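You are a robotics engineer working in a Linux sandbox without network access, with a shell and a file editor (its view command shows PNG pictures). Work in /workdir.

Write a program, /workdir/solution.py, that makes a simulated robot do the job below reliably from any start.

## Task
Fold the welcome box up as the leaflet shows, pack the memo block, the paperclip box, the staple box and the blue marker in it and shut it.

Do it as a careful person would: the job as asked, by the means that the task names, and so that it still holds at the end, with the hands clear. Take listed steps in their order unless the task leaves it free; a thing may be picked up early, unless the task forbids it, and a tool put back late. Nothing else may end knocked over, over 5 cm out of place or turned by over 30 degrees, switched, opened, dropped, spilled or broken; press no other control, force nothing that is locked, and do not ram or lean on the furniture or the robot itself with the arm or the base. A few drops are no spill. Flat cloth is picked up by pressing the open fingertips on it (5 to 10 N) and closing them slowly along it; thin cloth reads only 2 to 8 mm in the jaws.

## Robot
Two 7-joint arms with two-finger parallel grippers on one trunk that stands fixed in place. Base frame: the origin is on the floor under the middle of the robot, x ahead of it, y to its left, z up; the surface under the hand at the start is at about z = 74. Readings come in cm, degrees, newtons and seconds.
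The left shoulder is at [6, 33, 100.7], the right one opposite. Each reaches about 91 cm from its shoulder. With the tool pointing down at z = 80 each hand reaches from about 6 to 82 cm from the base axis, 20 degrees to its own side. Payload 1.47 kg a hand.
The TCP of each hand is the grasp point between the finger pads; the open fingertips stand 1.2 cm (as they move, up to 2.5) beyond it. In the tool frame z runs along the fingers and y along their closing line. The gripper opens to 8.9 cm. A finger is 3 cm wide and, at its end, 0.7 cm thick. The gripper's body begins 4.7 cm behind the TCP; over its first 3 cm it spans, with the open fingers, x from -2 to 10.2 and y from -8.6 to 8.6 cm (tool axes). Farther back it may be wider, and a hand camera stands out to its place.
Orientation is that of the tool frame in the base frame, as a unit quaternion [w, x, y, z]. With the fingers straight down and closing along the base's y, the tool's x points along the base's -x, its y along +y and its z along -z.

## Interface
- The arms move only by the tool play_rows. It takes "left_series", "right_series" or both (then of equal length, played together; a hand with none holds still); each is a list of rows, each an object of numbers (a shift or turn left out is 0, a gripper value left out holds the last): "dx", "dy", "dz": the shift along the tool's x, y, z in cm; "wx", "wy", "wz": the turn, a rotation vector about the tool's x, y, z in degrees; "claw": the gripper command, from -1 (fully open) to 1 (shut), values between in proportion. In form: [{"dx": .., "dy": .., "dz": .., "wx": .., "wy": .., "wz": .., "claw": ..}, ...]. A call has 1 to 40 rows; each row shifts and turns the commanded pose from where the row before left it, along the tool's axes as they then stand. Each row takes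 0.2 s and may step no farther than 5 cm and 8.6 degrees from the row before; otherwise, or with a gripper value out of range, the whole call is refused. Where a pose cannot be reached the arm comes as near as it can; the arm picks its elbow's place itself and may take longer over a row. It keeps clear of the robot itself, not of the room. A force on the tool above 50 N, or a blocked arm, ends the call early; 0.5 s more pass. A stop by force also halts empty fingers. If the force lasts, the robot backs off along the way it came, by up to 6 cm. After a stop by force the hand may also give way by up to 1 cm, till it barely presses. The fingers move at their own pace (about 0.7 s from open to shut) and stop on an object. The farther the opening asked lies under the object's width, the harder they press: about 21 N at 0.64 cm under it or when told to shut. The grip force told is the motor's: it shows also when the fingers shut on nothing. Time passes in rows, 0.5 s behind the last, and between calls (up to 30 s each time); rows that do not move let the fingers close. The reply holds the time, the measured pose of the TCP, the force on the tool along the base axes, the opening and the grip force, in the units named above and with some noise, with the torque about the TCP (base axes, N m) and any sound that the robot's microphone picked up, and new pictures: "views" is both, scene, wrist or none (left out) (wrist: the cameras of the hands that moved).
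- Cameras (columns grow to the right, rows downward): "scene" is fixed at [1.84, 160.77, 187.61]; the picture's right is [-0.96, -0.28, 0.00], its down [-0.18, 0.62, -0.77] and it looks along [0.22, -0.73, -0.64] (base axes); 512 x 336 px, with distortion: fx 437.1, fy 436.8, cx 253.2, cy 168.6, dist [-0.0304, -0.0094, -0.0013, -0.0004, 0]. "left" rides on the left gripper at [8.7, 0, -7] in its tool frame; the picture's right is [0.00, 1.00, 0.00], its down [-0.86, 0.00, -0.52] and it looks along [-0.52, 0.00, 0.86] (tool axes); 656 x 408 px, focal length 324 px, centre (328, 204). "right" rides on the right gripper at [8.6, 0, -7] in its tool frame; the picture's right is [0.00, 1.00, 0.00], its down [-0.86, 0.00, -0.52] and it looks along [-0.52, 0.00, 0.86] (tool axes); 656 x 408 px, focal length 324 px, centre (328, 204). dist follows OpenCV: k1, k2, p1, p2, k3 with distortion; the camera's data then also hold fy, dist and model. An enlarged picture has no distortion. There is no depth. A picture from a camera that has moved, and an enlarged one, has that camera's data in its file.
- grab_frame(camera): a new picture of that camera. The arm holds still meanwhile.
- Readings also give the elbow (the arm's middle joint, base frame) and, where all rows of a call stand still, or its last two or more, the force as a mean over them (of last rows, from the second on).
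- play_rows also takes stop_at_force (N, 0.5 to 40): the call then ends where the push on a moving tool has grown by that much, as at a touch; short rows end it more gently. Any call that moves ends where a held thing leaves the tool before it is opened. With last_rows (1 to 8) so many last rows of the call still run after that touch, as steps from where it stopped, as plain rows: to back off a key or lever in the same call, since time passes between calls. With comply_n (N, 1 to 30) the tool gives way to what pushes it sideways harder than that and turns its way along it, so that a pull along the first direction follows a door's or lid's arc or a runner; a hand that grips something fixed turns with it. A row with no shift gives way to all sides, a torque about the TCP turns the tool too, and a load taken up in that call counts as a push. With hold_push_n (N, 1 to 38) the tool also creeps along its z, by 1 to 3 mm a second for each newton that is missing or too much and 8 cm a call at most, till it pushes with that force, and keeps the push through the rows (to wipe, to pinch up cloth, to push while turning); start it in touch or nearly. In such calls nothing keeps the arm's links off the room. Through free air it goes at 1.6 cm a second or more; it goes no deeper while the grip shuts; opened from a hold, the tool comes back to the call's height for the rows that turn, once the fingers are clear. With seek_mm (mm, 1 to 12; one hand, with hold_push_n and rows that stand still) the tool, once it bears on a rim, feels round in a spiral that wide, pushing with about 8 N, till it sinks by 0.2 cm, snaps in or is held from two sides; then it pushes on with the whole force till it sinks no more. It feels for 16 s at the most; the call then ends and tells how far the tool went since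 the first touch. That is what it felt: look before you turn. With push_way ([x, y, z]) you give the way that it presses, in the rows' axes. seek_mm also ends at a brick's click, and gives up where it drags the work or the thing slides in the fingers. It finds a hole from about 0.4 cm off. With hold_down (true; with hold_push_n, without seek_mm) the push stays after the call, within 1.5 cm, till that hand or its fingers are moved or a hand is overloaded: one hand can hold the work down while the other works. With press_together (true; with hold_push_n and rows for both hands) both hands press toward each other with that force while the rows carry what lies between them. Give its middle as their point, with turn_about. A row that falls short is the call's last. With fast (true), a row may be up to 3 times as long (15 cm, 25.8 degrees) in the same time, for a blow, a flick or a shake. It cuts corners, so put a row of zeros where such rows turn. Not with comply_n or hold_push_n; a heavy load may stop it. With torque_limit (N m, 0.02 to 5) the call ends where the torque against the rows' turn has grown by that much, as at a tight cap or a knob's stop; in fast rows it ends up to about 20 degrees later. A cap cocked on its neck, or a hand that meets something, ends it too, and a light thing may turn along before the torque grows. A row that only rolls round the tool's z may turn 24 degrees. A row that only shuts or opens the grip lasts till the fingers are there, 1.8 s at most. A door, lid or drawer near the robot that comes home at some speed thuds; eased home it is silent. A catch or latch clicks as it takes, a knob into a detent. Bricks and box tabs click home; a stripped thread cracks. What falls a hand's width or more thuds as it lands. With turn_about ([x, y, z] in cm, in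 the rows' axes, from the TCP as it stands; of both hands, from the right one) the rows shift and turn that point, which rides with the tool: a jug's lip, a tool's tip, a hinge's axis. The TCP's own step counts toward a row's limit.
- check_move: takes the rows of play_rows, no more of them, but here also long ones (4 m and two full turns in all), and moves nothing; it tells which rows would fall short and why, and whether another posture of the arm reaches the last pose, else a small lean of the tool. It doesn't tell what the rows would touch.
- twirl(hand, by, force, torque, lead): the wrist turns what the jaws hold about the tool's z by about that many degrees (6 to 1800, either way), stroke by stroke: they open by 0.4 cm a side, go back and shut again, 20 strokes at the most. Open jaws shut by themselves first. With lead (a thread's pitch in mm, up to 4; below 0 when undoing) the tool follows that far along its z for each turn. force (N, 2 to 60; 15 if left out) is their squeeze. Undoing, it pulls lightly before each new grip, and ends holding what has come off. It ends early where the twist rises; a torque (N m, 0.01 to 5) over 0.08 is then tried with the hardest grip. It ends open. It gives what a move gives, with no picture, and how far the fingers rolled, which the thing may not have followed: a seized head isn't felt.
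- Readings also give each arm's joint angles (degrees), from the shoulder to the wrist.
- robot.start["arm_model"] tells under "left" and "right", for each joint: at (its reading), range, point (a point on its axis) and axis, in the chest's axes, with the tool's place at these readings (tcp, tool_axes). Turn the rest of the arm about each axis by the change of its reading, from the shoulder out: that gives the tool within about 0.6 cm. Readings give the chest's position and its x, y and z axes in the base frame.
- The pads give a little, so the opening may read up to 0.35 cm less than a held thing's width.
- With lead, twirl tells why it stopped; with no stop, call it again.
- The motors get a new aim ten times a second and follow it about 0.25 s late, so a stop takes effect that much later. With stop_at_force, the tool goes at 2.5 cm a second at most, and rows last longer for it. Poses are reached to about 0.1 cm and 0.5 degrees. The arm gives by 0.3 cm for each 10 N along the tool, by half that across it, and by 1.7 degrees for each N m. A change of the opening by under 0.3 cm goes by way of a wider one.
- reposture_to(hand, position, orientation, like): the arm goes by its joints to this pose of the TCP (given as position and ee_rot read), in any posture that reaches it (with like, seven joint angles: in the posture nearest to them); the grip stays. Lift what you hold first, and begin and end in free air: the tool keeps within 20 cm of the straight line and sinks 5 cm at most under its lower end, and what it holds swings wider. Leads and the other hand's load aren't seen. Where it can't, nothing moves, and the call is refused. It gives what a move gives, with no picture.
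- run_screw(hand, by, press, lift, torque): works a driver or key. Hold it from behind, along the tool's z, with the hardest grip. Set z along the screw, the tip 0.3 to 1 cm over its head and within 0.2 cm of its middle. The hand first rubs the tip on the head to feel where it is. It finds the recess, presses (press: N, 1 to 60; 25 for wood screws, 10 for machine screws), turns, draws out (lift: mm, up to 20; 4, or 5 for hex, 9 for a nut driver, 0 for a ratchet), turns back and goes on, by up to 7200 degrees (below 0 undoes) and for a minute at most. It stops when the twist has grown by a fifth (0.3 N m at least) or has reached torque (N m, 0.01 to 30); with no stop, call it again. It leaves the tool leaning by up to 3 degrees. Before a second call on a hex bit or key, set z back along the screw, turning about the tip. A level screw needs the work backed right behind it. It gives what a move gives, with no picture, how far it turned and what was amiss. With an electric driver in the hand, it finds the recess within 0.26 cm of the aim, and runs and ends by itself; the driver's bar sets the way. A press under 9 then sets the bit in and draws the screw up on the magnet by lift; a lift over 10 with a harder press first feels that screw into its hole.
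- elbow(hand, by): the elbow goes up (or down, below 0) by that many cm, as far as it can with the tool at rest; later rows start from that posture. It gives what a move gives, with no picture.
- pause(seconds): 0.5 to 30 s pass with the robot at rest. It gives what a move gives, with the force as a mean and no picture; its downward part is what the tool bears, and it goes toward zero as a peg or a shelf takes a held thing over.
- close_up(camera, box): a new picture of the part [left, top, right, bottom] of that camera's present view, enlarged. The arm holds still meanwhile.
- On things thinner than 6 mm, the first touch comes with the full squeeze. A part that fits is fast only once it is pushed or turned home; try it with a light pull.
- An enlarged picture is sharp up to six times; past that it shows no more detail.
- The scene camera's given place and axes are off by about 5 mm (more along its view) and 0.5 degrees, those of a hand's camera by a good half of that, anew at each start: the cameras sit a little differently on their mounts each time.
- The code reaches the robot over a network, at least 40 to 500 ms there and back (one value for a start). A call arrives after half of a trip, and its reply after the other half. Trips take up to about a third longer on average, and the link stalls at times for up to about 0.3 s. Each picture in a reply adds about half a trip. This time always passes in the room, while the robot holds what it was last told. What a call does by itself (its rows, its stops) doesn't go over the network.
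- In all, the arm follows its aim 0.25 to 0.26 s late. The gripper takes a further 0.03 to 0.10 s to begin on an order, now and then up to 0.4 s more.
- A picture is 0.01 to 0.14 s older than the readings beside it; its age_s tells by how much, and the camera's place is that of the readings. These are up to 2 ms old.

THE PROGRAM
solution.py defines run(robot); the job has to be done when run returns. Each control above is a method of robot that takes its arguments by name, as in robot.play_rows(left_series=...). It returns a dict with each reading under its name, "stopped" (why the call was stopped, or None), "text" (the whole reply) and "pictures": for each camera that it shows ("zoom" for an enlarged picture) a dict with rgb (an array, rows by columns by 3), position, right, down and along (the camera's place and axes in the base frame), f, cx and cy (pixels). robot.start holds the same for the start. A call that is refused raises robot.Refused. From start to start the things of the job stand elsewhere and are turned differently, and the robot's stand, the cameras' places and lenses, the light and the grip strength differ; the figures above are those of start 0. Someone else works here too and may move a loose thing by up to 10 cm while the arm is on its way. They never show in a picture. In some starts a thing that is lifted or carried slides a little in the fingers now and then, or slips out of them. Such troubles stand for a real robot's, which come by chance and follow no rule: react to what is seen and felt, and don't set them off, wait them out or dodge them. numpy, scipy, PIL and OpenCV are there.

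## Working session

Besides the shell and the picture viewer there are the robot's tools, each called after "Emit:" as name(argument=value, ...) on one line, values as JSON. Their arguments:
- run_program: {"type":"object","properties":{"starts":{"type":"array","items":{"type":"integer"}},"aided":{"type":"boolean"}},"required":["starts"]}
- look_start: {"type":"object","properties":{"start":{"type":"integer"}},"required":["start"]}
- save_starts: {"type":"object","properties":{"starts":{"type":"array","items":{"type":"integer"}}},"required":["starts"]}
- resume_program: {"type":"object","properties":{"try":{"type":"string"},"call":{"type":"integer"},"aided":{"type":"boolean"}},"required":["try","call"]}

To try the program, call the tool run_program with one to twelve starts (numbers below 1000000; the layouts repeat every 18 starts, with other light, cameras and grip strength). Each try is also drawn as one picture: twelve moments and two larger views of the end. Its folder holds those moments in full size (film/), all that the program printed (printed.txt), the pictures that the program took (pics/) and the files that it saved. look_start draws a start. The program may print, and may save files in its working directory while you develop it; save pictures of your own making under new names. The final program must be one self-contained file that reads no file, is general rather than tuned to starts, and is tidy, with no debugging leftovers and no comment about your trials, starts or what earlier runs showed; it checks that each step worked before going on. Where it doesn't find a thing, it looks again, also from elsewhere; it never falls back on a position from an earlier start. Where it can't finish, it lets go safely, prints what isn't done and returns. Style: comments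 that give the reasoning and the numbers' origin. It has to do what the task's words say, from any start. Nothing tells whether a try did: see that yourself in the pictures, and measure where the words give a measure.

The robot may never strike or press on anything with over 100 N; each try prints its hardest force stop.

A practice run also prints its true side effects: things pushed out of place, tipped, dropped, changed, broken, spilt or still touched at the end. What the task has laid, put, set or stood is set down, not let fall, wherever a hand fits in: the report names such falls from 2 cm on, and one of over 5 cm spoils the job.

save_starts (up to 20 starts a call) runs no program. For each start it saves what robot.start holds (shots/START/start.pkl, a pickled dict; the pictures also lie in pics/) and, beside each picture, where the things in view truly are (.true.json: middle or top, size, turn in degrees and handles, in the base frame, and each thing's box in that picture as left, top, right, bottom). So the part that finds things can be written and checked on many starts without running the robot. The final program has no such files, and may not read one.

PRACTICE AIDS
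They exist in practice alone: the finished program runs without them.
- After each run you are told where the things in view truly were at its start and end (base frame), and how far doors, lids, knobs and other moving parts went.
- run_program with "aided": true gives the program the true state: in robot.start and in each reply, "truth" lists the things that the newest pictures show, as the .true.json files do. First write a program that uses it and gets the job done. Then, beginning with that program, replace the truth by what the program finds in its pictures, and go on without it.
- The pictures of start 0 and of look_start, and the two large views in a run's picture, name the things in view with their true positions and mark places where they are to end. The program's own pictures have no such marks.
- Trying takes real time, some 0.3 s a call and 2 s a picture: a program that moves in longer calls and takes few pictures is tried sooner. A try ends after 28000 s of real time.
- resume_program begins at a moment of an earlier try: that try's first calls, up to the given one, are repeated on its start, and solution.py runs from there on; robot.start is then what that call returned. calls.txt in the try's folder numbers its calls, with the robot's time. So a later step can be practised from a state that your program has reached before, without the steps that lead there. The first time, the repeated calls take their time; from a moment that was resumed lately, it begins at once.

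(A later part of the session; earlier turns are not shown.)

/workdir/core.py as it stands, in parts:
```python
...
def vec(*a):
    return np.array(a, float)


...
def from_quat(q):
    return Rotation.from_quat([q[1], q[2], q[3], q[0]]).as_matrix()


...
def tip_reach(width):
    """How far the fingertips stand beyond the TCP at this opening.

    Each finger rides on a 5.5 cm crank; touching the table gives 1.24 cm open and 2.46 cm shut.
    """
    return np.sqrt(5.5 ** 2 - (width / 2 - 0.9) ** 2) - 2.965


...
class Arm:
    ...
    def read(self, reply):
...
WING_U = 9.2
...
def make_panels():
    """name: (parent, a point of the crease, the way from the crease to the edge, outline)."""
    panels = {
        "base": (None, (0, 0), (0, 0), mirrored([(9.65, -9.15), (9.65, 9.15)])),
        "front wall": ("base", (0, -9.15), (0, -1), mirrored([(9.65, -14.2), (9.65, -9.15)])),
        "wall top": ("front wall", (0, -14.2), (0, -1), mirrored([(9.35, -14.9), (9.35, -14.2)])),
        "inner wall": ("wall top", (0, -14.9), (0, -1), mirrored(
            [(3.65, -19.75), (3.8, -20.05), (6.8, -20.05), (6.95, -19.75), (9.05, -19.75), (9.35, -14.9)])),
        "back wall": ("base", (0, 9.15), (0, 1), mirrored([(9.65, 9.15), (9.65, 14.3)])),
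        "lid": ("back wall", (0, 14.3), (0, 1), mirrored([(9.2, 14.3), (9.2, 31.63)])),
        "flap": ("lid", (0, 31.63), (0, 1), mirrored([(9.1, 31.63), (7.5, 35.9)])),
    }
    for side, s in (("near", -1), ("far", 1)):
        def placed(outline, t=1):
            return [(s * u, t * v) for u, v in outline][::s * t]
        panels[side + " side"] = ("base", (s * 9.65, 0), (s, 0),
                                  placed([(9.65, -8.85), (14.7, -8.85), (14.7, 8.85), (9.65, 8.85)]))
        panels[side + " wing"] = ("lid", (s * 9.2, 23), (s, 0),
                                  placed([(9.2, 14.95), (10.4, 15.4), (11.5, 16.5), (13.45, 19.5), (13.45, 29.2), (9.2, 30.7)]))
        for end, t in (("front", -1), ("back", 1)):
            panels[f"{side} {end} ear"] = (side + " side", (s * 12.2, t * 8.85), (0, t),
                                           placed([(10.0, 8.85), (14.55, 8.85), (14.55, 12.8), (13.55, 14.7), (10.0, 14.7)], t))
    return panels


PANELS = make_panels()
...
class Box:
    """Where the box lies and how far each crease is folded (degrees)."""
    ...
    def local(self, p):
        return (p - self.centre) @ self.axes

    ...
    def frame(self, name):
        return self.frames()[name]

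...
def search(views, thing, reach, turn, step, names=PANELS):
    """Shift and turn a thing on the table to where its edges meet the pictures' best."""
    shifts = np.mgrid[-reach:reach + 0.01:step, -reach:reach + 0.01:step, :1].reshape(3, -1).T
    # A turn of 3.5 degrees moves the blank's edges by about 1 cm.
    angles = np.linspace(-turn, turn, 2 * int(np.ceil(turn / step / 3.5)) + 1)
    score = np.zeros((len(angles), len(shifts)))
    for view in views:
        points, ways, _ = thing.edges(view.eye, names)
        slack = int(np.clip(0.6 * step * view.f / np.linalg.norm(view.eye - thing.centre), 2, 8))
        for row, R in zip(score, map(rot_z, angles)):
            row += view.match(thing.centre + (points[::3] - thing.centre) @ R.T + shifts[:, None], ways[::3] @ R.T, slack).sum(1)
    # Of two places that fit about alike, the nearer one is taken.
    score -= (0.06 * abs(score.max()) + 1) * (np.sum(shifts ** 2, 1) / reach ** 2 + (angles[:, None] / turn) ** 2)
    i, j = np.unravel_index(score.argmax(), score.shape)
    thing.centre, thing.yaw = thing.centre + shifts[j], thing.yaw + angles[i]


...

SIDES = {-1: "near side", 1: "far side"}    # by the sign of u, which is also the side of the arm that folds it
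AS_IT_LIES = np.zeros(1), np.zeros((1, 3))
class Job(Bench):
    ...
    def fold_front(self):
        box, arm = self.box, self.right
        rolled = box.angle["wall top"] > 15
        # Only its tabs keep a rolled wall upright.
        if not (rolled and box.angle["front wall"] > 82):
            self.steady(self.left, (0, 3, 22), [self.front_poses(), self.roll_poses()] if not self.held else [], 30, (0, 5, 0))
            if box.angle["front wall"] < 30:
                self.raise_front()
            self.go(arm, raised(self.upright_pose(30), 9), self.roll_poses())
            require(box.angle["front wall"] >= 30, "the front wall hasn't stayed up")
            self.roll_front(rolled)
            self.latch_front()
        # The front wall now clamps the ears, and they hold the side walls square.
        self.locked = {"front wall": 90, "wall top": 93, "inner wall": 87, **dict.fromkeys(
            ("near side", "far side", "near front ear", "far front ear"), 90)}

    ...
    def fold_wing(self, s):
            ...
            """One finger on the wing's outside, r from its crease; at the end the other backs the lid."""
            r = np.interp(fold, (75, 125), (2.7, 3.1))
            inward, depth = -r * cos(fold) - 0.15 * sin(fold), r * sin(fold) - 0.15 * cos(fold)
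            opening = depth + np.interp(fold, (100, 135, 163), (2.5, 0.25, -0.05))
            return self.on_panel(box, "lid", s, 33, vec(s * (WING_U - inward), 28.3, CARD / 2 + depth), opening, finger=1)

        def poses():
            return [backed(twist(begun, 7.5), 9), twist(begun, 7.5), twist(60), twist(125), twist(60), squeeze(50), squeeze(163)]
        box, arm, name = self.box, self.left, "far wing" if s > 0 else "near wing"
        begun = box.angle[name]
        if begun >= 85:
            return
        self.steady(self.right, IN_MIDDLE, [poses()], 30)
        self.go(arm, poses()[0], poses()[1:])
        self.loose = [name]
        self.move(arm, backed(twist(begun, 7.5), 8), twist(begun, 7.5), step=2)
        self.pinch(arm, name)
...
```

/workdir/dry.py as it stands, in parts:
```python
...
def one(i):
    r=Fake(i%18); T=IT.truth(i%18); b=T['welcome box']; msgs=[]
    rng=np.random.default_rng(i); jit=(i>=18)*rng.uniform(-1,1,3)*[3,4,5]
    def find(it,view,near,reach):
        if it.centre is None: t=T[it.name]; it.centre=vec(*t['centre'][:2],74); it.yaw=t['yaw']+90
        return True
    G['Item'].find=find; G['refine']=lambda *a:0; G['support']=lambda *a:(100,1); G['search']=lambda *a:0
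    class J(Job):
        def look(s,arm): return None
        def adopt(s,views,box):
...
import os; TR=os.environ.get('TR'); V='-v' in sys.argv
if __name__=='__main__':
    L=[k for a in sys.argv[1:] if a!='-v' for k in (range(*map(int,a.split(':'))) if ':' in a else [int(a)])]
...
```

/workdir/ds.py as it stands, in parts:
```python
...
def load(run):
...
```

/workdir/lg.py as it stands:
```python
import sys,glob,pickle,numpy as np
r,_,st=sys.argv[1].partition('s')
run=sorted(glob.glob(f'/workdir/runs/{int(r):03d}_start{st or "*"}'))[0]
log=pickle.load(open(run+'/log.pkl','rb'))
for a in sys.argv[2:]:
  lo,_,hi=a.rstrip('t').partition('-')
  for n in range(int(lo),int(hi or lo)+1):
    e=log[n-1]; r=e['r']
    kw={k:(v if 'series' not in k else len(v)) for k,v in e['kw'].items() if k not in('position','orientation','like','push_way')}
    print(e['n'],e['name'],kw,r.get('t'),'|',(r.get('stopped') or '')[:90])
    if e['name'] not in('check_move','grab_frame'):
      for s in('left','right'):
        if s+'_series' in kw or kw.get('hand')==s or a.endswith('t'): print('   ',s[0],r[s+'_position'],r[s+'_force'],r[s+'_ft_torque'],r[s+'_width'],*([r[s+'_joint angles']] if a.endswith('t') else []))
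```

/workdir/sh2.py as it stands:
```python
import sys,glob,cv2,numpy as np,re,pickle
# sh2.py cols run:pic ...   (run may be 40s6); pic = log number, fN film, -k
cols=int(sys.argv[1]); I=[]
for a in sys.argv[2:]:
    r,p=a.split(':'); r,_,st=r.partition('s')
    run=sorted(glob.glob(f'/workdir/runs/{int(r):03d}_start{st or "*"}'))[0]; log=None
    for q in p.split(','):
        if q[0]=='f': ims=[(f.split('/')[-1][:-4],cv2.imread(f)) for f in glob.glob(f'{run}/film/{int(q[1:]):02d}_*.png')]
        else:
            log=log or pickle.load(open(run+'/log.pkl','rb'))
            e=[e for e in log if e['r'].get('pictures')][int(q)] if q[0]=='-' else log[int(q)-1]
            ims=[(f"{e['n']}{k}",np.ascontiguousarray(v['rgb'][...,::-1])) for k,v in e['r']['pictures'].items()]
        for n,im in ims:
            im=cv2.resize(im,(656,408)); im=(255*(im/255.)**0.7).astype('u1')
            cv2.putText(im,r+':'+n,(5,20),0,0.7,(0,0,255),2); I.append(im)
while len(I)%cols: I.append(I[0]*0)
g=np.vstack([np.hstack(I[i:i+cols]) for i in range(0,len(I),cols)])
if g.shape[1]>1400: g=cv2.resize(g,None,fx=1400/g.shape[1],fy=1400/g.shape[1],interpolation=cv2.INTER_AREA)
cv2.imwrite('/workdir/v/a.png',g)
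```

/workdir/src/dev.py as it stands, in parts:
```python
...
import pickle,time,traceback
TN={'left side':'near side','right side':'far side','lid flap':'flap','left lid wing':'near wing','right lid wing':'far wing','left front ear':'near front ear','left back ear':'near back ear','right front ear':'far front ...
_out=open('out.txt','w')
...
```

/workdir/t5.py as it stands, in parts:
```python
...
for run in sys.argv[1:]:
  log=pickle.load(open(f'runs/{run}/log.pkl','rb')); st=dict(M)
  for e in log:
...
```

```bash
cd /workdir && python3 lg.py 54s27 475-503 | cut -c1-210; python3 sh2.py 3 54s27:327,342,382,475,503,507
```

```text
475 grab_frame {'camera': 'left'} None | 
476 play_rows {'left_series': 11} 999.7 | 
    l [31.81, 50.25, 84.56] [-0.3, 0.5, -0.6] [-0.02, 0.02, 0.0] 0.0
477 play_rows {'left_series': 14} 1003.4 | 
    l [32.54, 42.52, 92.46] [0.9, 0.4, -0.8] [-0.01, 0.03, -0.01] 0.0
478 play_rows {'left_series': 18} 1007.9 | 
    l [33.35, 36.65, 80.88] [0.5, -0.4, -0.6] [-0.01, -0.01, 0.0] 0.0
479 play_rows {'left_series': 19} 1012.6 | 
    l [34.32, 30.81, 83.75] [-0.8, 6.5, 0.8] [0.1, -0.01, -0.02] 0.0
480 play_rows {'left_series': 6} 1014.8 | 
    l [34.45, 29.81, 83.59] [0.3, 6.2, 1.5] [0.09, 0.03, 0.04] 0.0
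481 play_rows {'left_series': 6} 1016.9 | 
    l [34.44, 29.4, 83.38] [-0.1, 7.5, 4.6] [0.06, 0.0, -0.01] 0.0
482 play_rows {'left_series': 6} 1019.0 | 
    l [34.44, 29.28, 83.4] [-1.0, 11.7, 9.3] [0.09, 0.05, 0.0] 0.0
483 play_rows {'right_series': 20} 1024.7 | 
    r [35.81, 16.33, 93.92] [0.0, -0.1, 0.0] [0.03, 0.01, -0.06] 4.12
484 play_rows {'right_series': 18} 1029.7 | 
    r [36.18, 15.41, 88.87] [-0.7, -1.1, 1.2] [0.09, -0.02, 0.02] 2.74
485 play_rows {'left_series': 2} 1031.0 | 
    l [34.57, 28.6, 82.58] [-1.3, 2.9, 3.1] [-0.09, -0.05, -0.03] 0.0
486 play_rows {'right_series': 5} 1033.7 | 
    r [36.48, 14.54, 87.38] [0.3, -0.2, -0.8] [0.03, 0.01, -0.01] 2.74
487 play_rows {'left_series': 1} 1034.8 | 
    l [34.53, 28.35, 82.42] [0.4, 2.1, 0.3] [0.0, 0.01, -0.01] 0.0
488 play_rows {'right_series': 5} 1036.7 | 
    r [36.55, 13.63, 85.63] [0.1, -0.1, -0.7] [0.01, 0.0, 0.01] 2.74
489 play_rows {'left_series': 1} 1037.8 | 
    l [34.51, 28.32, 82.29] [0.1, 0.9, 0.7] [-0.02, 0.0, -0.02] 0.0
490 play_rows {'right_series': 4} 1039.5 | 
    r [36.49, 13.12, 84.05] [0.5, -0.5, 0.3] [-0.02, 0.05, -0.01] 2.74
491 play_rows {'left_series': 1} 1040.6 | 
    l [34.57, 28.18, 82.23] [0.7, 0.5, 0.9] [0.0, 0.03, 0.01] 0.0
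492 play_rows {'right_series': 3} 1042.9 | 
    r [36.62, 12.93, 83.08] [-0.2, -0.1, -0.3] [-0.02, 0.01, 0.05] 2.74
493 play_rows {'right_series': 10} 1045.9 | 
    r [36.68, 11.7, 83.35] [-0.5, 0.0, -1.0] [-0.02, 0.03, 0.04] 5.93
494 play_rows {'left_series': 2} 1047.3 | 
    l [34.54, 27.94, 82.02] [-0.6, 0.8, 0.5] [-0.01, -0.03, 0.01] 0.0
495 play_rows {'right_series': 7} 1049.6 | 
    r [36.86, 11.72, 81.3] [-1.3, -4.0, 9.5] [-0.34, -0.04, -0.06] 6.16
496 play_rows {'left_series': 5} 1051.5 | 
    l [34.57, 27.94, 86.94] [0.2, 1.7, 0.8] [0.0, 0.01, 0.03] 0.0
497 play_rows {'right_series': 5} 1053.4 | 
    r [36.67, 11.62, 85.84] [-0.2, -0.5, -0.2] [-0.02, -0.01, 0.01] 5.94
498 play_rows {'left_series': 9} 1056.1 | 
    l [41.2, 52.56, 107.11] [0.6, -0.5, 0.1] [0.0, 0.05, 0.01] 0.0
499 reposture_to {'hand': 'left'} 1058.3 | 
    l [41.04, 52.35, 106.92] [0.1, 0.6, -0.3] [0.04, 0.01, 0.01] 0.0
500 play_rows {'right_series': 6} 1060.5 | 
    r [38.06, 1.85, 107.2] [0.0, 0.2, 0.1] [0.0, -0.05, 0.01] 5.94
501 reposture_to {'hand': 'right'} 1063.2 | 
    r [38.02, 1.75, 106.97] [-0.3, 0.1, 0.3] [-0.04, -0.01, -0.01] 5.94
502 grab_frame {'camera': 'left'} None | 
503 grab_frame {'camera': 'right'} None | 
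```

View /workdir/v/a.png

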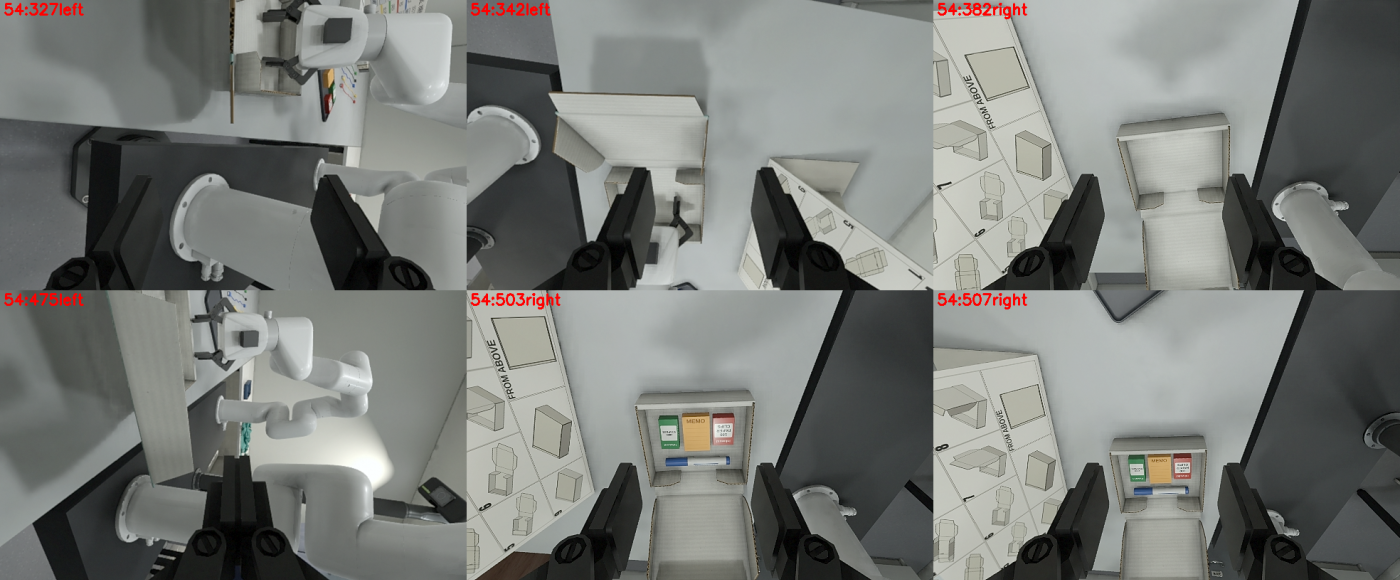

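```bash
cd /workdir && cat > t6.py <<'E'
import pickle,sys,glob,numpy as np
exec(open('core.py').read())
np.set_printoptions(suppress=True,precision=2,linewidth=200)
TN={'left side':'near side','right side':'far side','lid flap':'flap','left lid wing':'near wing','right lid wing':'far wing','left front ear':'near front ear','left back ear':'near back ear','right front ear':'far front ear','right back ear':'far back ear'}
def truths(log):
    T={}; out=[]
    for e in log:
        r=e['r']
        if r.get('pictures'):
            for t in r.get('truth') or []:
                n=t['name'].replace('welcome box ',''); T[TN.get(n,n)]=dict(t,n=e['n'])
        out.append(dict(T))
    return out
def tbox(T): t=T['welcome box']; return Box((*t['centre'][:2],74),t['yaw'],{n:T[n]['now'] for n in PANELS if n in T and 'now' in T[n]})
if __name__=='__main__':
  for d in sorted(sum((glob.glob(f'runs/{a}*') for a in sys.argv[1:]),[])):
    log=pickle.load(open(d+'/log.pkl','rb')); TT=truths(log); k=0
    for i,e in enumerate(log):
        if e['name']=='pause' and e['kw']['seconds']==8 and log[i-1]['r']['left_width']>0.7 and len(log[i-1]['kw'].get('left_series',[]))>15:
            s=1 if k==0 else -1; k+=1; nm='far wing' if s>0 else 'near wing'
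            j=next(j for j in range(i,len(log)) if log[j]['name']=='grab_frame')
            b0,b1=tbox(TT[i]),tbox(TT[j]); r=e['r']; R=from_quat(r['left_ee_rot']); w=r['left_width']
            F,t=b0.frame('lid'); tips=[(np.array(r['left_position'])+R@vec(1.5,f*w/2,tip_reach(w))-t)@F for f in(-1,1)]
            tip=max(tips,key=lambda a:a[2])
            print(d[5:],e['n'],nm[:4],'tip',vec(WING_U-s*tip[0],tip[1],tip[2]),'w',w,'grip',r['left_grip_force'],'F',np.array(r['left_mean force'])@F,'->',b1.angle[nm],'BW',b0.angle['back wall'],b1.angle['back wall'],'lid',b0.angle['lid'],b1.angle['lid'],'moved',b0.local(b1.centre)[:2],b1.yaw-b0.yaw)
E
python3 t6.py 053 054
```

```text
053_start15 320 far  tip [ 2.91 28.51  0.89] w 1.07 grip 4.0 F [ 4.14  1.29 -0.5 ] -> 0.0 BW 36.5 35.6 lid -0.0 -0.0 moved [0.09 0.18] 1.0
053_start15 361 near tip [ 2.7  28.37  0.71] w 1.04 grip 5.1 F [-2.43  0.37 -0.32] -> 0.0 BW 35.2 35.3 lid -0.0 -0.0 moved [0.32 0.  ] -1.0
053_start8 438 far  tip [15.46 28.47  0.67] w 1.01 grip 4.1 F [-3.36  1.69 -0.36] -> 0.1 BW 35.0 34.3 lid -0.1 -0.1 moved [ 0.19 -0.05] -1.0
054_start18 316 far  tip [ 2.7  28.51  0.87] w 0.87 grip 4.4 F [ 5.21  3.57 -0.2 ] -> 0.1 BW 36.5 36.2 lid -0.2 -0.2 moved [-0.09  0.04] 1.0
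054_start21 295 far  tip [ 2.79 28.37  0.89] w 1.03 grip 4.7 F [ 4.05  2.55 -0.26] -> 0.1 BW 37.1 36.8 lid -0.2 -0.2 moved [-0.1   0.03] 1.0
054_start21 336 near tip [ 2.79 28.49  0.69] w 1.15 grip 5.8 F [-3.73  1.9  -0.46] -> -0.0 BW 36.3 36.6 lid -0.2 -0.2 moved [0.31 0.03] -1.0
054_start24 290 far  tip [ 2.7  28.35  1.15] w 1.17 grip 3.4 F [ 4.26  1.23 -0.17] -> 0.1 BW 37.0 36.5 lid -0.2 -0.2 moved [-0.07  0.12] 1.0
054_start24 330 near tip [ 2.83 28.22  0.99] w 1.03 grip 3.7 F [-2.67  1.86 -0.4 ] -> 0.0 BW 36.0 35.3 lid -0.2 -0.2 moved [0.31 0.04] -1.0
054_start25 302 far  tip [ 2.5  28.52  0.83] w 1.01 grip 3.3 F [ 4.08  1.52 -0.26] -> 0.1 BW 36.4 36.7 lid -0.2 -0.2 moved [0.03 0.1 ] 1.0
054_start25 342 near tip [ 3.12 28.34  0.96] w 1.1 grip 5.0 F [-3.19  1.35 -0.51] -> -0.0 BW 36.2 36.2 lid -0.2 -0.2 moved [ 0.3  -0.05] -1.0
054_start27 297 far  tip [ 2.92 28.56  1.23] w 1.19 grip 3.8 F [ 3.52  0.88 -0.25] -> 0.0 BW 37.1 37.0 lid -0.6 -1.4 moved [-0.2   0.04] 1.0
054_start27 337 near tip [ 2.51 28.33  1.35] w 1.32 grip 6.9 F [-1.81  1.23 -0.36] -> 0.2 BW 36.3 38.4 lid -1.5 -1.5 moved [0.41 0.04] -1.0
054_start28 312 far  tip [ 2.72 28.49  1.01] w 0.99 grip 4.8 F [ 5.03  2.68 -0.25] -> 0.1 BW 36.9 37.2 lid -0.2 -0.2 moved [-0.09  0.11] 1.0
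054_start28 335 near tip [ 2.67 28.55  0.6 ] w 1.14 grip 5.4 F [-3.52  1.14 -0.06] -> 0.0 BW 37.2 37.0 lid -0.2 -0.2 moved [ 0.2  -0.02] -1.0
054_start29 305 far  tip [ 2.68 28.5   0.86] w 0.93 grip 4.2 F [ 1.76  2.3  -0.29] -> 0.0 BW 36.3 35.8 lid -0.2 -0.2 moved [0.04 0.09] 0.0
054_start29 328 near tip [ 2.68 28.44  0.84] w 1.16 grip 3.7 F [-3.03  1.2  -0.19] -> 0.0 BW 35.8 35.2 lid -0.2 -0.2 moved [ 0.18 -0.08] -1.0
054_start31 307 far  tip [ 2.87 28.43  0.95] w 1.11 grip 4.1 F [ 3.59  0.61 -0.39] -> 0.0 BW 36.7 35.9 lid -0.0 -0.0 moved [-0.1   0.02] 1.0
054_start31 348 near tip [ 2.63 28.13  0.7 ] w 0.77 grip 4.2 F [-1.17  0.14 -0.19] -> 0.0 BW 35.7 35.6 lid -0.0 -0.0 moved [0.21 0.06] 0.0
054_start34 318 far  tip [ 2.91 28.67  0.97] w 1.22 grip 3.9 F [ 4.73  1.79 -0.4 ] -> 0.0 BW 36.2 35.2 lid -0.2 -0.2 moved [0.05 0.09] 1.0
054_start34 358 near tip [ 2.88 28.39  0.65] w 1.18 grip 4.7 F [-2.72  1.5  -0.41] -> 0.0 BW 35.1 35.4 lid -0.2 -0.2 moved [ 0.32 -0.  ] -1.0
054_start35 309 far  tip [ 2.72 28.52  1.12] w 1.04 grip 4.8 F [ 4.07  1.73 -0.31] -> 0.0 BW 36.7 36.5 lid -0.2 -0.2 moved [0.03 0.1 ] 1.0
054_start35 332 near tip [ 2.86 28.44  0.72] w 1.06 grip 4.3 F [-3.28  1.65 -0.57] -> 0.0 BW 36.5 35.6 lid -0.2 -0.2 moved [ 0.19 -0.06] -1.0
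```

```bash
cd /workdir && cat > t7.py <<'E'
from t6 import *
for d in sorted(sum((glob.glob(f'runs/{a}*') for a in sys.argv[2:]),[])):
    log=pickle.load(open(d+'/log.pkl','rb')); TT=truths(log); o=[]
    for nm in sys.argv[1].split(','):
        last=None; s=nm+':'
        for T in TT:
            if nm in T and 'now' in T[nm] and (last is None or abs(T[nm]['now']-last)>1.4): last=T[nm]['now']; s+=f" {last:.0f}@{T[nm]['n']}"
        o.append(s)
    print(d[5:],' | '.join(o))
E
python3 t7.py 'far wing,near wing,flap' 053 054; python3 t7.py 'near side,far side,back wall,lid' 054; python3 sh2.py 2 54s27:342,367 54s21:341,366
```

```text
053_start15 far wing: 0@5 96@405 | near wing: 0@5 94@405 | flap: 0@5 75@392 88@524
053_start8 far wing: 0@5 97@482 | near wing: 0@5 97@482 | flap: 0@5 76@469 87@601
054_start18 far wing: 0@5 98@385 | near wing: 0@23 94@385 | flap: 0@23 76@371 88@504
054_start21 far wing: 0@5 96@371 | near wing: 0@23 92@371 | flap: 0@5 75@367 88@492
054_start24 far wing: 0@5 93@365 | near wing: 0@5 96@365 | flap: 0@5 75@361 88@486
054_start25 far wing: 0@5 94@364 | near wing: 0@5 96@364 | flap: 0@5 75@393 88@518
054_start27 far wing: 0@5 94@381 | near wing: 0@23 83@381 81@573 76@615 | flap: 0@5 75@377 87@615
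054_start28 far wing: 0@5 96@370 | near wing: 0@5 93@370 | flap: 0@5 75@366 88@543
054_start29 far wing: 0@5 96@372 | near wing: 0@5 94@372 | flap: 0@5 75@359 88@496
054_start31 far wing: 0@5 95@392 | near wing: 0@23 98@392 | flap: 0@5 75@388 88@545
054_start34 far wing: 0@5 94@402 | near wing: 0@5 93@402 | flap: 0@23 75@389 87@521
054_start35 far wing: 0@23 95@376 | near wing: 0@5 96@376 | flap: 0@23 75@363 88@493
054_start18 near side: 0@11 87@58 90@243 | far side: 0@5 89@102 | back wall: -0@5 37@281 35@376 | lid: 0@23 91@504
054_start21 near side: 0@11 86@58 89@239 | far side: 0@11 89@100 | back wall: -0@11 37@277 | lid: 0@5 -2@357 92@492
054_start24 near side: 0@11 87@57 85@187 90@232 | far side: 0@11 91@101 89@126 | back wall: -0@11 37@272 35@335 88@486 | lid: 0@5 91@486
054_start25 near side: 0@11 88@58 85@186 90@228 | far side: 0@11 88@100 90@228 | back wall: -0@5 37@267 36@364 88@518 | lid: 0@5 -2@364 92@518
054_start27 near side: 0@11 87@59 86@198 90@241 | far side: 0@11 90@103 88@137 90@167 88@187 90@241 | back wall: -0@5 37@279 44@510 41@573 | lid: 0@5 -2@316 18@502 20@615
054_start28 near side: 0@11 88@58 86@195 90@239 | far side: 0@11 90@101 88@182 90@239 | back wall: -0@5 37@277 | lid: 0@5 92@543
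054_start29 near side: 0@11 89@58 86@186 90@230 | far side: 0@11 90@102 86@173 90@230 | back wall: -0@5 37@269 35@333 | lid: 0@5 92@496
054_start31 near side: 0@11 88@59 90@232 | far side: 0@11 90@102 85@175 91@232 | back wall: -0@16 37@272 36@353 | lid: 0@5 92@545
054_start34 near side: 0@5 88@59 90@242 | far side: 0@5 90@103 87@185 90@242 | back wall: -0@5 37@281 35@323 88@521 | lid: 0@5 92@521
054_start35 near side: 0@5 88@59 84@189 90@234 | far side: 0@5 92@104 89@129 85@176 90@234 | back wall: -0@5 37@273 36@337 88@493 | lid: 0@5 92@493
```

View /workdir/v/a.png

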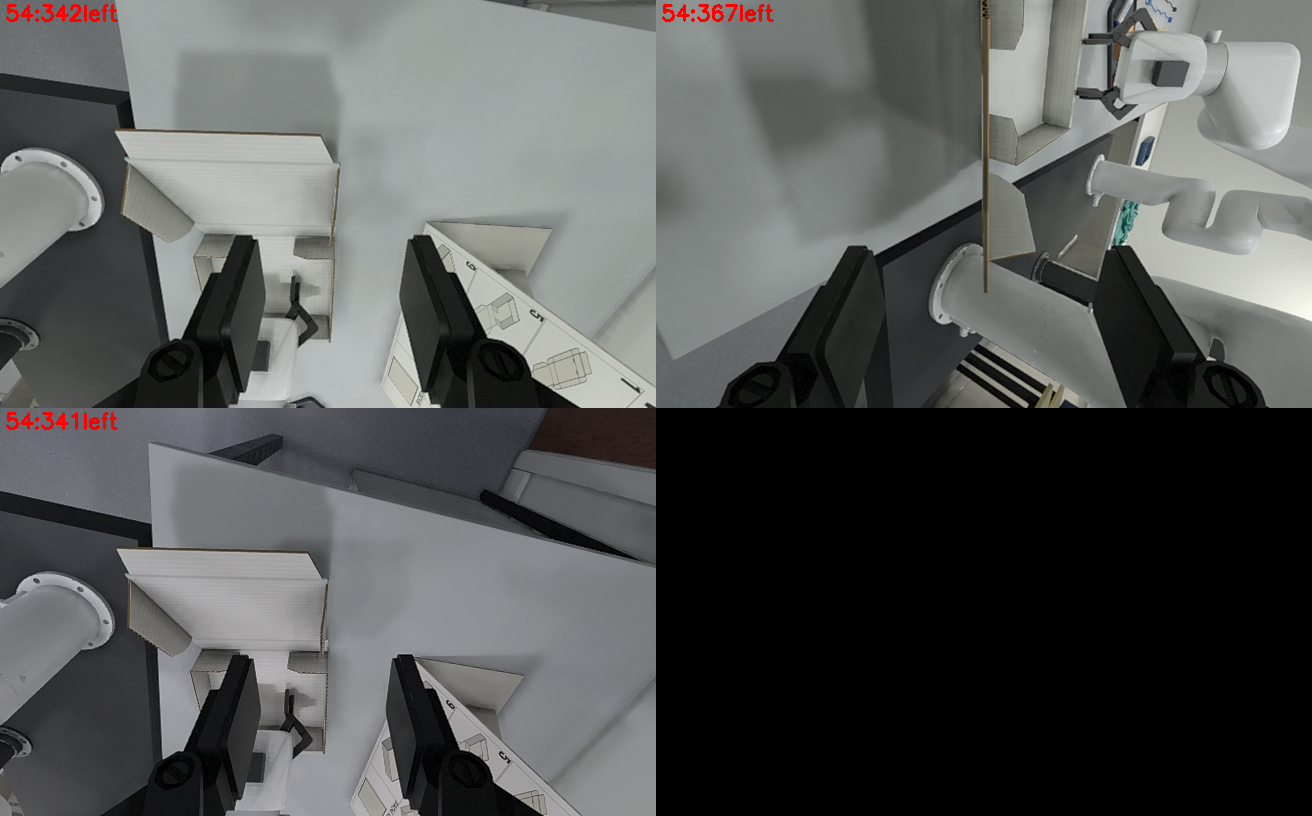

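```bash
cd /workdir && for s in 21 25 34; do n=$(grep 'go<push_lid' runs/054_start$s/out.txt | cut -d' ' -f1); echo $s; python3 lg.py 54s$s $((n+4))-$((n+21)) | grep '^   ' | awk '{printf "%s %s %s %s %s%s%s; ", $1,$2,$3,$4,$5,$6,$7}' | sed 's/, /,/g'; echo; done; for r in 556-562 593-604 635-648; do python3 lg.py 54s27 $r | grep '^   ' | awk '{printf "%s %s %s %s %s%s%s; ", $1,$2,$3,$4,$5,$6,$7}' | sed 's/, /,/g'; echo; done; ls runs/054_start27/film; python3 lg.py 54s25 355-357;  python3 lg.py 54s28 402-406; sed -n '/pack the paperclip/,/pack the staple/p' runs/054_start28/out.txt;  sed -n '/pack the blue/,/check the memo/p' runs/054_start31/out.txt
```

```text
21
l [34.08,34.1,83.66] [-1.3,6.7,1.2]; l [34.25,33.3,83.61] [-0.7,6.0,1.0]; l [34.36,32.67,83.26] [-0.8,5.2,1.1]; l [34.4,32.29,83.12] [-0.7,2.4,4.3]; r [36.78,19.98,93.64] [-0.3,0.7,0.3]; r [37.42,18.79,89.11] [2.2,-1.3,1.6]; l [34.48,31.98,82.89] [-5.2,3.1,8.4]; r [37.62,18.11,87.32] [1.3,-3.6,1.1]; l [34.56,31.86,82.68] [-4.9,2.4,9.3]; r [37.72,17.24,85.68] [1.2,-2.7,1.6]; l [34.62,31.65,82.48] [-2.3,2.5,7.9]; r [37.82,16.71,84.33] [2.2,-2.1,0.4]; l [34.62,31.66,82.32] [-0.7,3.3,4.8]; r [37.86,16.58,83.17] [1.7,-1.6,1.1]; r [38.14,15.35,83.26] [-0.1,-0.1,1.5]; l [34.58,31.37,82.15] [-3.1,1.4,5.1]; r [38.2,15.24,80.95] [-0.4,0.2,0.1]; l [34.55,31.37,87.01] [-0.1,-0.5,1.0]; 
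25
l [44.52,30.21,83.61] [-3.6,6.1,1.8]; l [44.73,29.06,83.59] [-1.3,5.6,1.5]; l [44.8,28.58,83.31] [-0.4,5.9,1.0]; l [44.84,28.24,83.09] [1.2,4.4,1.9]; r [46.26,15.77,93.7] [-0.1,0.3,0.2]; r [46.96,14.5,88.97] [0.2,-2.8,1.8]; l [44.94,27.88,82.91] [-4.4,3.1,8.7]; r [47.05,13.68,87.41] [1.9,-2.4,1.5]; l [44.99,27.79,82.7] [-2.3,3.6,7.4]; r [46.93,12.96,85.65] [-0.3,-3.2,0.9]; l [44.96,27.68,82.5] [1.0,2.2,4.5]; r [47.03,12.57,84.09] [-0.7,-2.6,0.5]; l [44.95,27.6,82.32] [0.3,3.8,4.2]; r [47.16,12.23,83.11] [-0.9,-2.1,0.5]; r [47.39,10.94,83.36] [0.2,-0.4,0.2]; l [44.95,27.24,82.15] [-2.1,0.8,4.5]; r [47.39,11.03,80.98] [0.5,0.3,1.1]; l [44.9,27.12,86.9] [0.0,-0.7,-0.3]; 
34
l [46.2,28.02,83.73] [-0.8,4.6,1.1]; l [46.37,27.04,83.54] [-0.2,6.7,2.0]; l [46.38,26.45,83.36] [0.4,5.3,1.7]; l [46.46,26.07,83.09] [0.2,4.7,3.0]; r [47.88,13.56,93.72] [0.5,-0.4,-1.2]; r [48.67,12.42,88.88] [-0.1,-2.8,1.4]; l [46.5,25.67,82.95] [-5.5,3.4,9.2]; r [48.63,11.63,87.23] [2.5,-2.5,0.8]; l [46.51,25.67,82.73] [-2.8,2.1,8.3]; r [48.75,10.83,85.69] [-1.4,-3.3,1.3]; l [46.55,25.58,82.52] [-1.2,3.8,5.1]; r [48.75,10.35,84.2] [0.8,-2.4,0.8]; l [46.51,25.44,82.33] [-2.5,3.3,5.6]; r [48.87,10.12,83.15] [1.0,-3.4,0.8]; r [49.07,8.79,83.46] [0.0,0.1,0.7]; l [46.56,25.16,82.2] [-1.6,2.0,4.7]; r [49.08,8.84,80.85] [-0.6,-0.1,0.6]; l [46.55,25.09,86.87] [0.4,-0.5,-0.3]; 
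l [31.38,45.37,85.84] [-0.2,0.1,-0.4]; l [32.56,38.83,92.64] [-0.8,0.6,0.4]; l [33.31,32.92,80.92] [-0.1,0.0,-0.2]; l [34.4,26.8,83.64] [-0.5,0.8,-0.4]; l [34.57,26.02,83.51] [-0.1,3.0,0.8]; l [34.61,25.73,83.47] [-4.2,9.3,8.0]; l [34.77,25.38,83.5] [-6.6,14.3,15.6]; 
l [31.6,45.73,85.87] [0.4,-0.3,0.4]; l [32.73,38.51,92.47] [0.8,1.1,-0.7]; l [33.62,32.69,80.89] [0.1,-0.1,-0.4]; l [34.8,26.79,83.72] [0.3,1.1,1.0]; l [34.75,25.88,83.44] [0.6,3.5,2.0]; l [34.85,25.61,83.45] [-3.5,11.1,5.3]; l [34.98,25.31,83.48] [-2.9,15.0,11.9]; r [36.74,12.46,94.06] [-0.2,-1.8,1.1]; r [36.77,12.12,90.08] [-2.8,6.7,18.1]; l [34.97,24.6,82.53] [0.6,-0.5,0.1]; r [37.16,10.94,88.93] [-1.2,-1.2,3.9]; r [37.23,10.91,88.81] [-7.4,-3.7,26.1]; 
l [33.23,43.28,85.87] [-0.1,-0.6,0.2]; l [34.26,36.26,92.64] [-0.7,0.0,0.1]; l [35.25,30.41,80.93] [0.8,0.4,-0.6]; l [36.15,24.29,83.59] [-1.0,1.3,0.2]; l [36.37,23.45,83.5] [-1.9,2.0,0.0]; l [36.41,23.06,83.39] [-1.7,5.4,4.8]; l [36.45,22.92,83.41] [-5.7,9.1,12.6]; r [38.16,10.22,94.03] [-0.8,-1.8,3.4]; r [38.62,9.38,89.59] [-2.0,-3.7,12.3]; l [36.46,22.4,82.9] [-3.9,6.1,7.9]; r [38.72,9.15,89.52] [0.0,-1.6,3.1]; r [38.74,9.16,89.39] [0.2,-1.1,2.8]; r [38.78,9.11,89.41] [0.0,-1.4,2.6]; r [38.81,8.95,89.05] [-3.0,5.7,26.9]; 
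00_0s.png
01_43s.png
02_90s.png
03_142s.png
04_215s.png
05_335s.png
06_466s.png
07_724s.png
08_846s.png
09_1000s.png
10_1233s.png
11_1388s.png
355 play_rows {'right_series': 8, 'hold_push_n': 10.0} 715.2 | 
    r [46.95, 8.6, 80.74] [0.0, 0.3, 1.6] [-0.04, 0.05, 0.03] 6.73
356 play_rows {'right_series': 8, 'hold_down': True, 'hold_push_n': 20.0} 718.4 | 
    r [47.1, 8.83, 80.43] [-2.4, -2.4, 18.4] [0.29, 0.35, 0.0] 6.75
357 play_rows {'right_series': 3, 'hold_down': True, 'hold_push_n': 20.0} 720.4 | 
    r [47.13, 8.53, 80.05] [1.3, -2.3, 12.8] [0.29, -0.12, 0.02] 6.63
402 grab_frame {'camera': 'right'} None | 
403 play_rows {'right_series': 1} 821.9 | 
    r [61.34, -29.21, 82.87] [0.0, 0.4, 0.0] [0.0, 0.02, -0.01] 7.26
404 play_rows {'right_series': 16, 'stop_at_force': 4} 825.6 | stopped in row 15 (right hand): the force on the tool changed by as much as was asked; the
    r [61.32, -29.38, 78.2] [-0.5, 0.2, 1.8] [0.03, 0.03, 0.02] 7.26
405 play_rows {'right_series': 1} 826.7 | 
    r [61.23, -29.48, 78.69] [0.9, -0.9, 0.2] [0.0, 0.04, -0.01] 7.26
406 play_rows {'right_series': 2} 828.5 | 
    r [61.29, -29.47, 78.83] [1.0, -1.0, 2.5] [-0.02, -0.04, 0.01] 0.01
== 388 pack the paperclip box [1357s]
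   392 paperclip box [0.38 0.69] [ 18.42 -47.95] 73 False err [-1.84  0.33] z 75.4
   402 paperclip box [0.66 0.99] [ 20.18 -48.51] -19 False err [-0.04 -0.12] z 75.4
TROUBLE 406 the fingers missed the paperclip box | ['pack', 'require']
414 survey 979:0.94/170:0.92 err[ 0.11 -0.08] -0.2
   419 paperclip box [0.57 0.75] [ 21.01 -46.05] -25 False err [ 1.26 -0.02] z 75.4
   424 paperclip box [0.65 0.99] [ 19.71 -45.96] -16 False err [-0.04 -0.02] z 75.4
   433 paperclip box [0.63 0.99] [-5.59 -1.88] 89 True err [-0.03  0.08] z 75.3
== 433 pack the staple box [1491s]
== 450 pack the blue marker [1397s]
   454 blue marker [0.93 0.93] [ -0.03 -55.17] 84 False err [0.06 0.35] z 75.3
   459 blue marker [0.89 0.89] [  0.15 -54.79] 83 False err [0.16 0.75] z 75.3
   468 blue marker [0.94 0.93] [0.2 5.2] 1 True err [-0.52 -0.05] z 75.2
== 468 check the memo block [1456s]
```

```bash
cd /workdir && sed -n '/check the memo/,$p' runs/054_start31/out.txt | sed -E 's/ +/ /g' | cut -c1-200; python3 sh2.py 3 54s31:468,472,480 54s28:392,402,419
```

```text
== 468 check the memo block [1456s]
 469 memo block [0.93 0.98] [ 0.21 -1.51] 90 True err [0.11 0.05] z 75.2
== 469 check the paperclip box [1459s]
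 470 paperclip box [0.6 0.94] [-4.99 -2.12] 85 True err [0.11 0. ] z 75.3
== 470 check the staple box [1462s]
 471 staple box [0.56 1. ] [ 5.29 -1.79] 89 True err [0.16 0.1 ] z 75.2
== 471 check the blue marker [1465s]
 475 blue marker [0.56 0.54] [ 2.39 -80.84] 75 False err [ 17.31 -84.25] z 75.2
TROUBLE 480 the blue marker isn't where it was | ['pack', 'hover_over', 'require']
488 survey 956:0.94/670:0.97 err[0.13 0.04] 0.5
 489 blue marker [0.67 0.51] [-0.26 2.73] -30 False err [-0.54 -2.5 ] z 75.2
 499 blue marker [0.89 0.89] [0.08 5.11] 1 True err [-0.64 -0.1 ] z 75.2
== 499 shut the box [1536s]
508 go<hop<steady 395:0.96/912:0.94/696:0.97 err[0.15 0.01] 0.5
518 go<push_lid<shut 914:0.93/489:0.91 err[ 0.13 -0.12] 0.6
546 shut 294:0.96/672:0.97 err[ 0.08 -0.04] 0.5 lid=95(92)
DONE 546 1703
```

View /workdir/v/a.png

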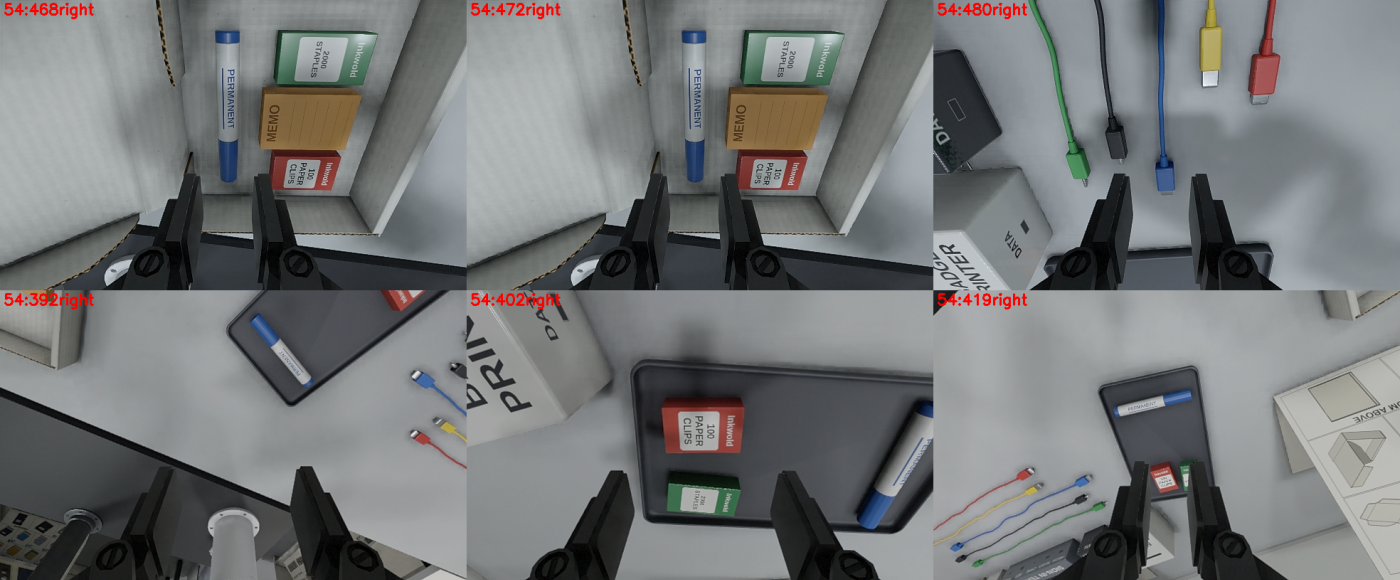

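```bash
cd /workdir && python3 - <<'E'
import pickle,glob,numpy as np,json,collections
names=collections.defaultdict(dict)
for d in sorted(glob.glob('runs/05[234]*')):
    try: log=pickle.load(open(d+'/log.pkl','rb'))
    except Exception: continue
    st=int(d.split('start')[1])%18
    for e in log:
        for t in e['r'].get('truth') or []:
            if 'welcome' not in t['name'] and 'plug' not in t['name'] and 'marker' not in t['name'] and t['name'] not in('memo block','paperclip box','staple box'): names[t['name']].setdefault(st,t)
for n,v in names.items():
    print(n,len(v),{k:x for k,x in list(v.values())[0].items() if k not in('name','box')})
    print('   ',{s:(*t.get('centre',t.get('top'))[:2],t.get('yaw')) for s,t in v.items()})
E
cat runs/05[34]*/out.txt | grep -E '^ +[0-9]+ (memo|paper|staple|blue)' | sed -E 's/\[/ /g; s/\]/ /g' | awk '{print $2,$4,$5}' | sort -k3 -n | head -24 | tr '\n' ';'; cat items.py | head -30; ls vt*; sed -n 1,40p vt4.py
```

```text
stationery tray 13 {'centre': [44.9, -11.2, 74.7], 'size': [17.0, 28.0, 1.4], 'yaw': -119.0, 'tilt': 0, 'foot_top_z': [74.0, 75.4]}
    {0: (44.9, -11.2, -119.0), 11: (34.5, -22.1, -18.0), 12: (57.8, -14.9, 100.0), 15: (61.0, -22.8, -133.0), 16: (44.7, -19.3, 174.0), 17: (48.3, -12.0, 100.0), 3: (46.6, -31.0, 158.0), 7: (43.9, -32.3, -140.0), 8: (34.8, -21.1, 144.0), 9: (41.8, -28.4, -50.0), 6: (51.7, -33.9, -171.0), 10: (54.7, -22.9, 71.0), 13: (55.2, -32.7, 92.0)}
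blue 0.67 0.51;blue 0.56 0.54;paperclip 0.38 0.69;paperclip 0.54 0.7;blue 0.26 0.74;paperclip 0.57 0.75;blue 0.91 0.85;blue 0.88 0.86;blue 0.91 0.86;blue 0.92 0.86;blue 0.94 0.86;blue 0.94 0.86;blue 0.88 0.87;blue 0.94 0.87;blue 0.94 0.87;blue 0.94 0.87;staple 0.58 0.87;blue 0.89 0.88;blue 0.89 0.88;blue 0.86 0.89;blue 0.88 0.89;blue 0.89 0.89;blue 0.89 0.89;blue 0.85 0.9;import json,glob,numpy as np
def truth(i):
    T={}
    for f in glob.glob(f'shots/{i}/pics/*.true.json'):
        d=json.load(open(f)); d=d if isinstance(d,list) else d.get('things',d.get('truth'))
        for t in d: T[t['name']]=t
    return T
N=['memo block','paperclip box','staple box','blue marker']
def rect(t,n=40):
    a=np.radians(t['yaw']); X=np.array([np.cos(a),np.sin(a)]); Y=np.array([-X[1],X[0]]); s=np.array(t['size'][:2])/2; c=np.array(t['centre'][:2])
    k=np.linspace(-1,1,n)[:,None]
    return c,X,Y,s,np.vstack([c+k*s[0]*X+e*s[1]*Y for e in(-1,1)]+[c+k*s[1]*Y+e*s[0]*X for e in(-1,1)])
if __name__=='__main__':
  for i in range(18):
    T=truth(i); o=[]
    if i==0: print([ (n,T[n]) for n in N+['stationery tray'] if n in T], list(T))
    for n in N:
        if n not in T: o.append('   ?   '); continue
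        c,X,Y,s,_=rect(T[n]); P=np.vstack([rect(T[m],200)[4] for m in N+['stationery tray'] if m!=n and m in T])-c
        g=[]
        for A,B,h in ((X,Y,s[0]),(Y,X,s[1])):
            m=abs(P@B)<1.7; g.append((h,(abs(P[m]@A)-h).min() if m.any() else 9))
        g.sort(); o.append('%4.1f/%4.1f'%(g[0][1],g[1][1]))
    t=T.get('stationery tray'); print(i,' | '.join(o),t and (t['centre'],t['yaw']),[ (np.round(T[n]['centre'][:2]).tolist(),round(T[n]['yaw'])) for n in N if n in T])
vt.py
vt1.py
vt2.py
vt3.py
vt4.py
from vt import *
import time,multiprocessing as mp
def one(run):
    D=load(run); mounts={'left':np.zeros(6),'right':np.zeros(6)}; V=[mkview(d,mounts) for d in D[:2]]; tb=fine_truth(D[0]); out=[]
    box=Box((46,14,74),0); t=time.time()
    search(V,box,24,40,1.2); e1=(*tb.local(box.centre)[:2],box.yaw-tb.yaw); t=time.time()-t
    search(V,box,1.6,4,0.4); refine(V,box,{},(2,5))
    print(run[-7:],np.round(e1,1),tb.local(box.centre)[:2],round(box.yaw-tb.yaw,1),np.round(support(V,box),2),round(t,1),[np.round(support([v],box),2) for v in V])
    S=[]
    for du,dv,dy in((1,0,0),(0,1,0),(0,0,4),(3,0,0),(0,3,0),(0,5,0),(5,5,0),(0,0.5,0)):
        S.append(support(V,Box(box.at(du,dv),box.yaw+dy))[1])
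    print('    moved',np.round(S,2))
    return [draw(v,box,run[-4:]) for v in V]
if __name__=='__main__':
    R=mp.Pool(2).map(one,sorted(glob.glob('runs/052*'))); sheet(R[0]+R[4]+R[8])
```

```bash
cd /workdir && python3 - <<'E'
import cv2,numpy as np,glob
ims=[]
for i in (10,13,15,12,6,17):
    im=cv2.imread(glob.glob(f'shots/{i}/pics/*scene.png')[0]); h,w=im.shape[:2]
    im=cv2.resize(im[10:190,110:350],None,fx=2.2,fy=2.2,interpolation=cv2.INTER_CUBIC); cv2.putText(im,str(i),(5,25),0,.8,(0,0,255),2); ims.append(im)
cv2.imwrite('v/a.png',np.vstack([np.hstack(ims[:3]),np.hstack(ims[3:])]))
E
```

```text
(no output)
```

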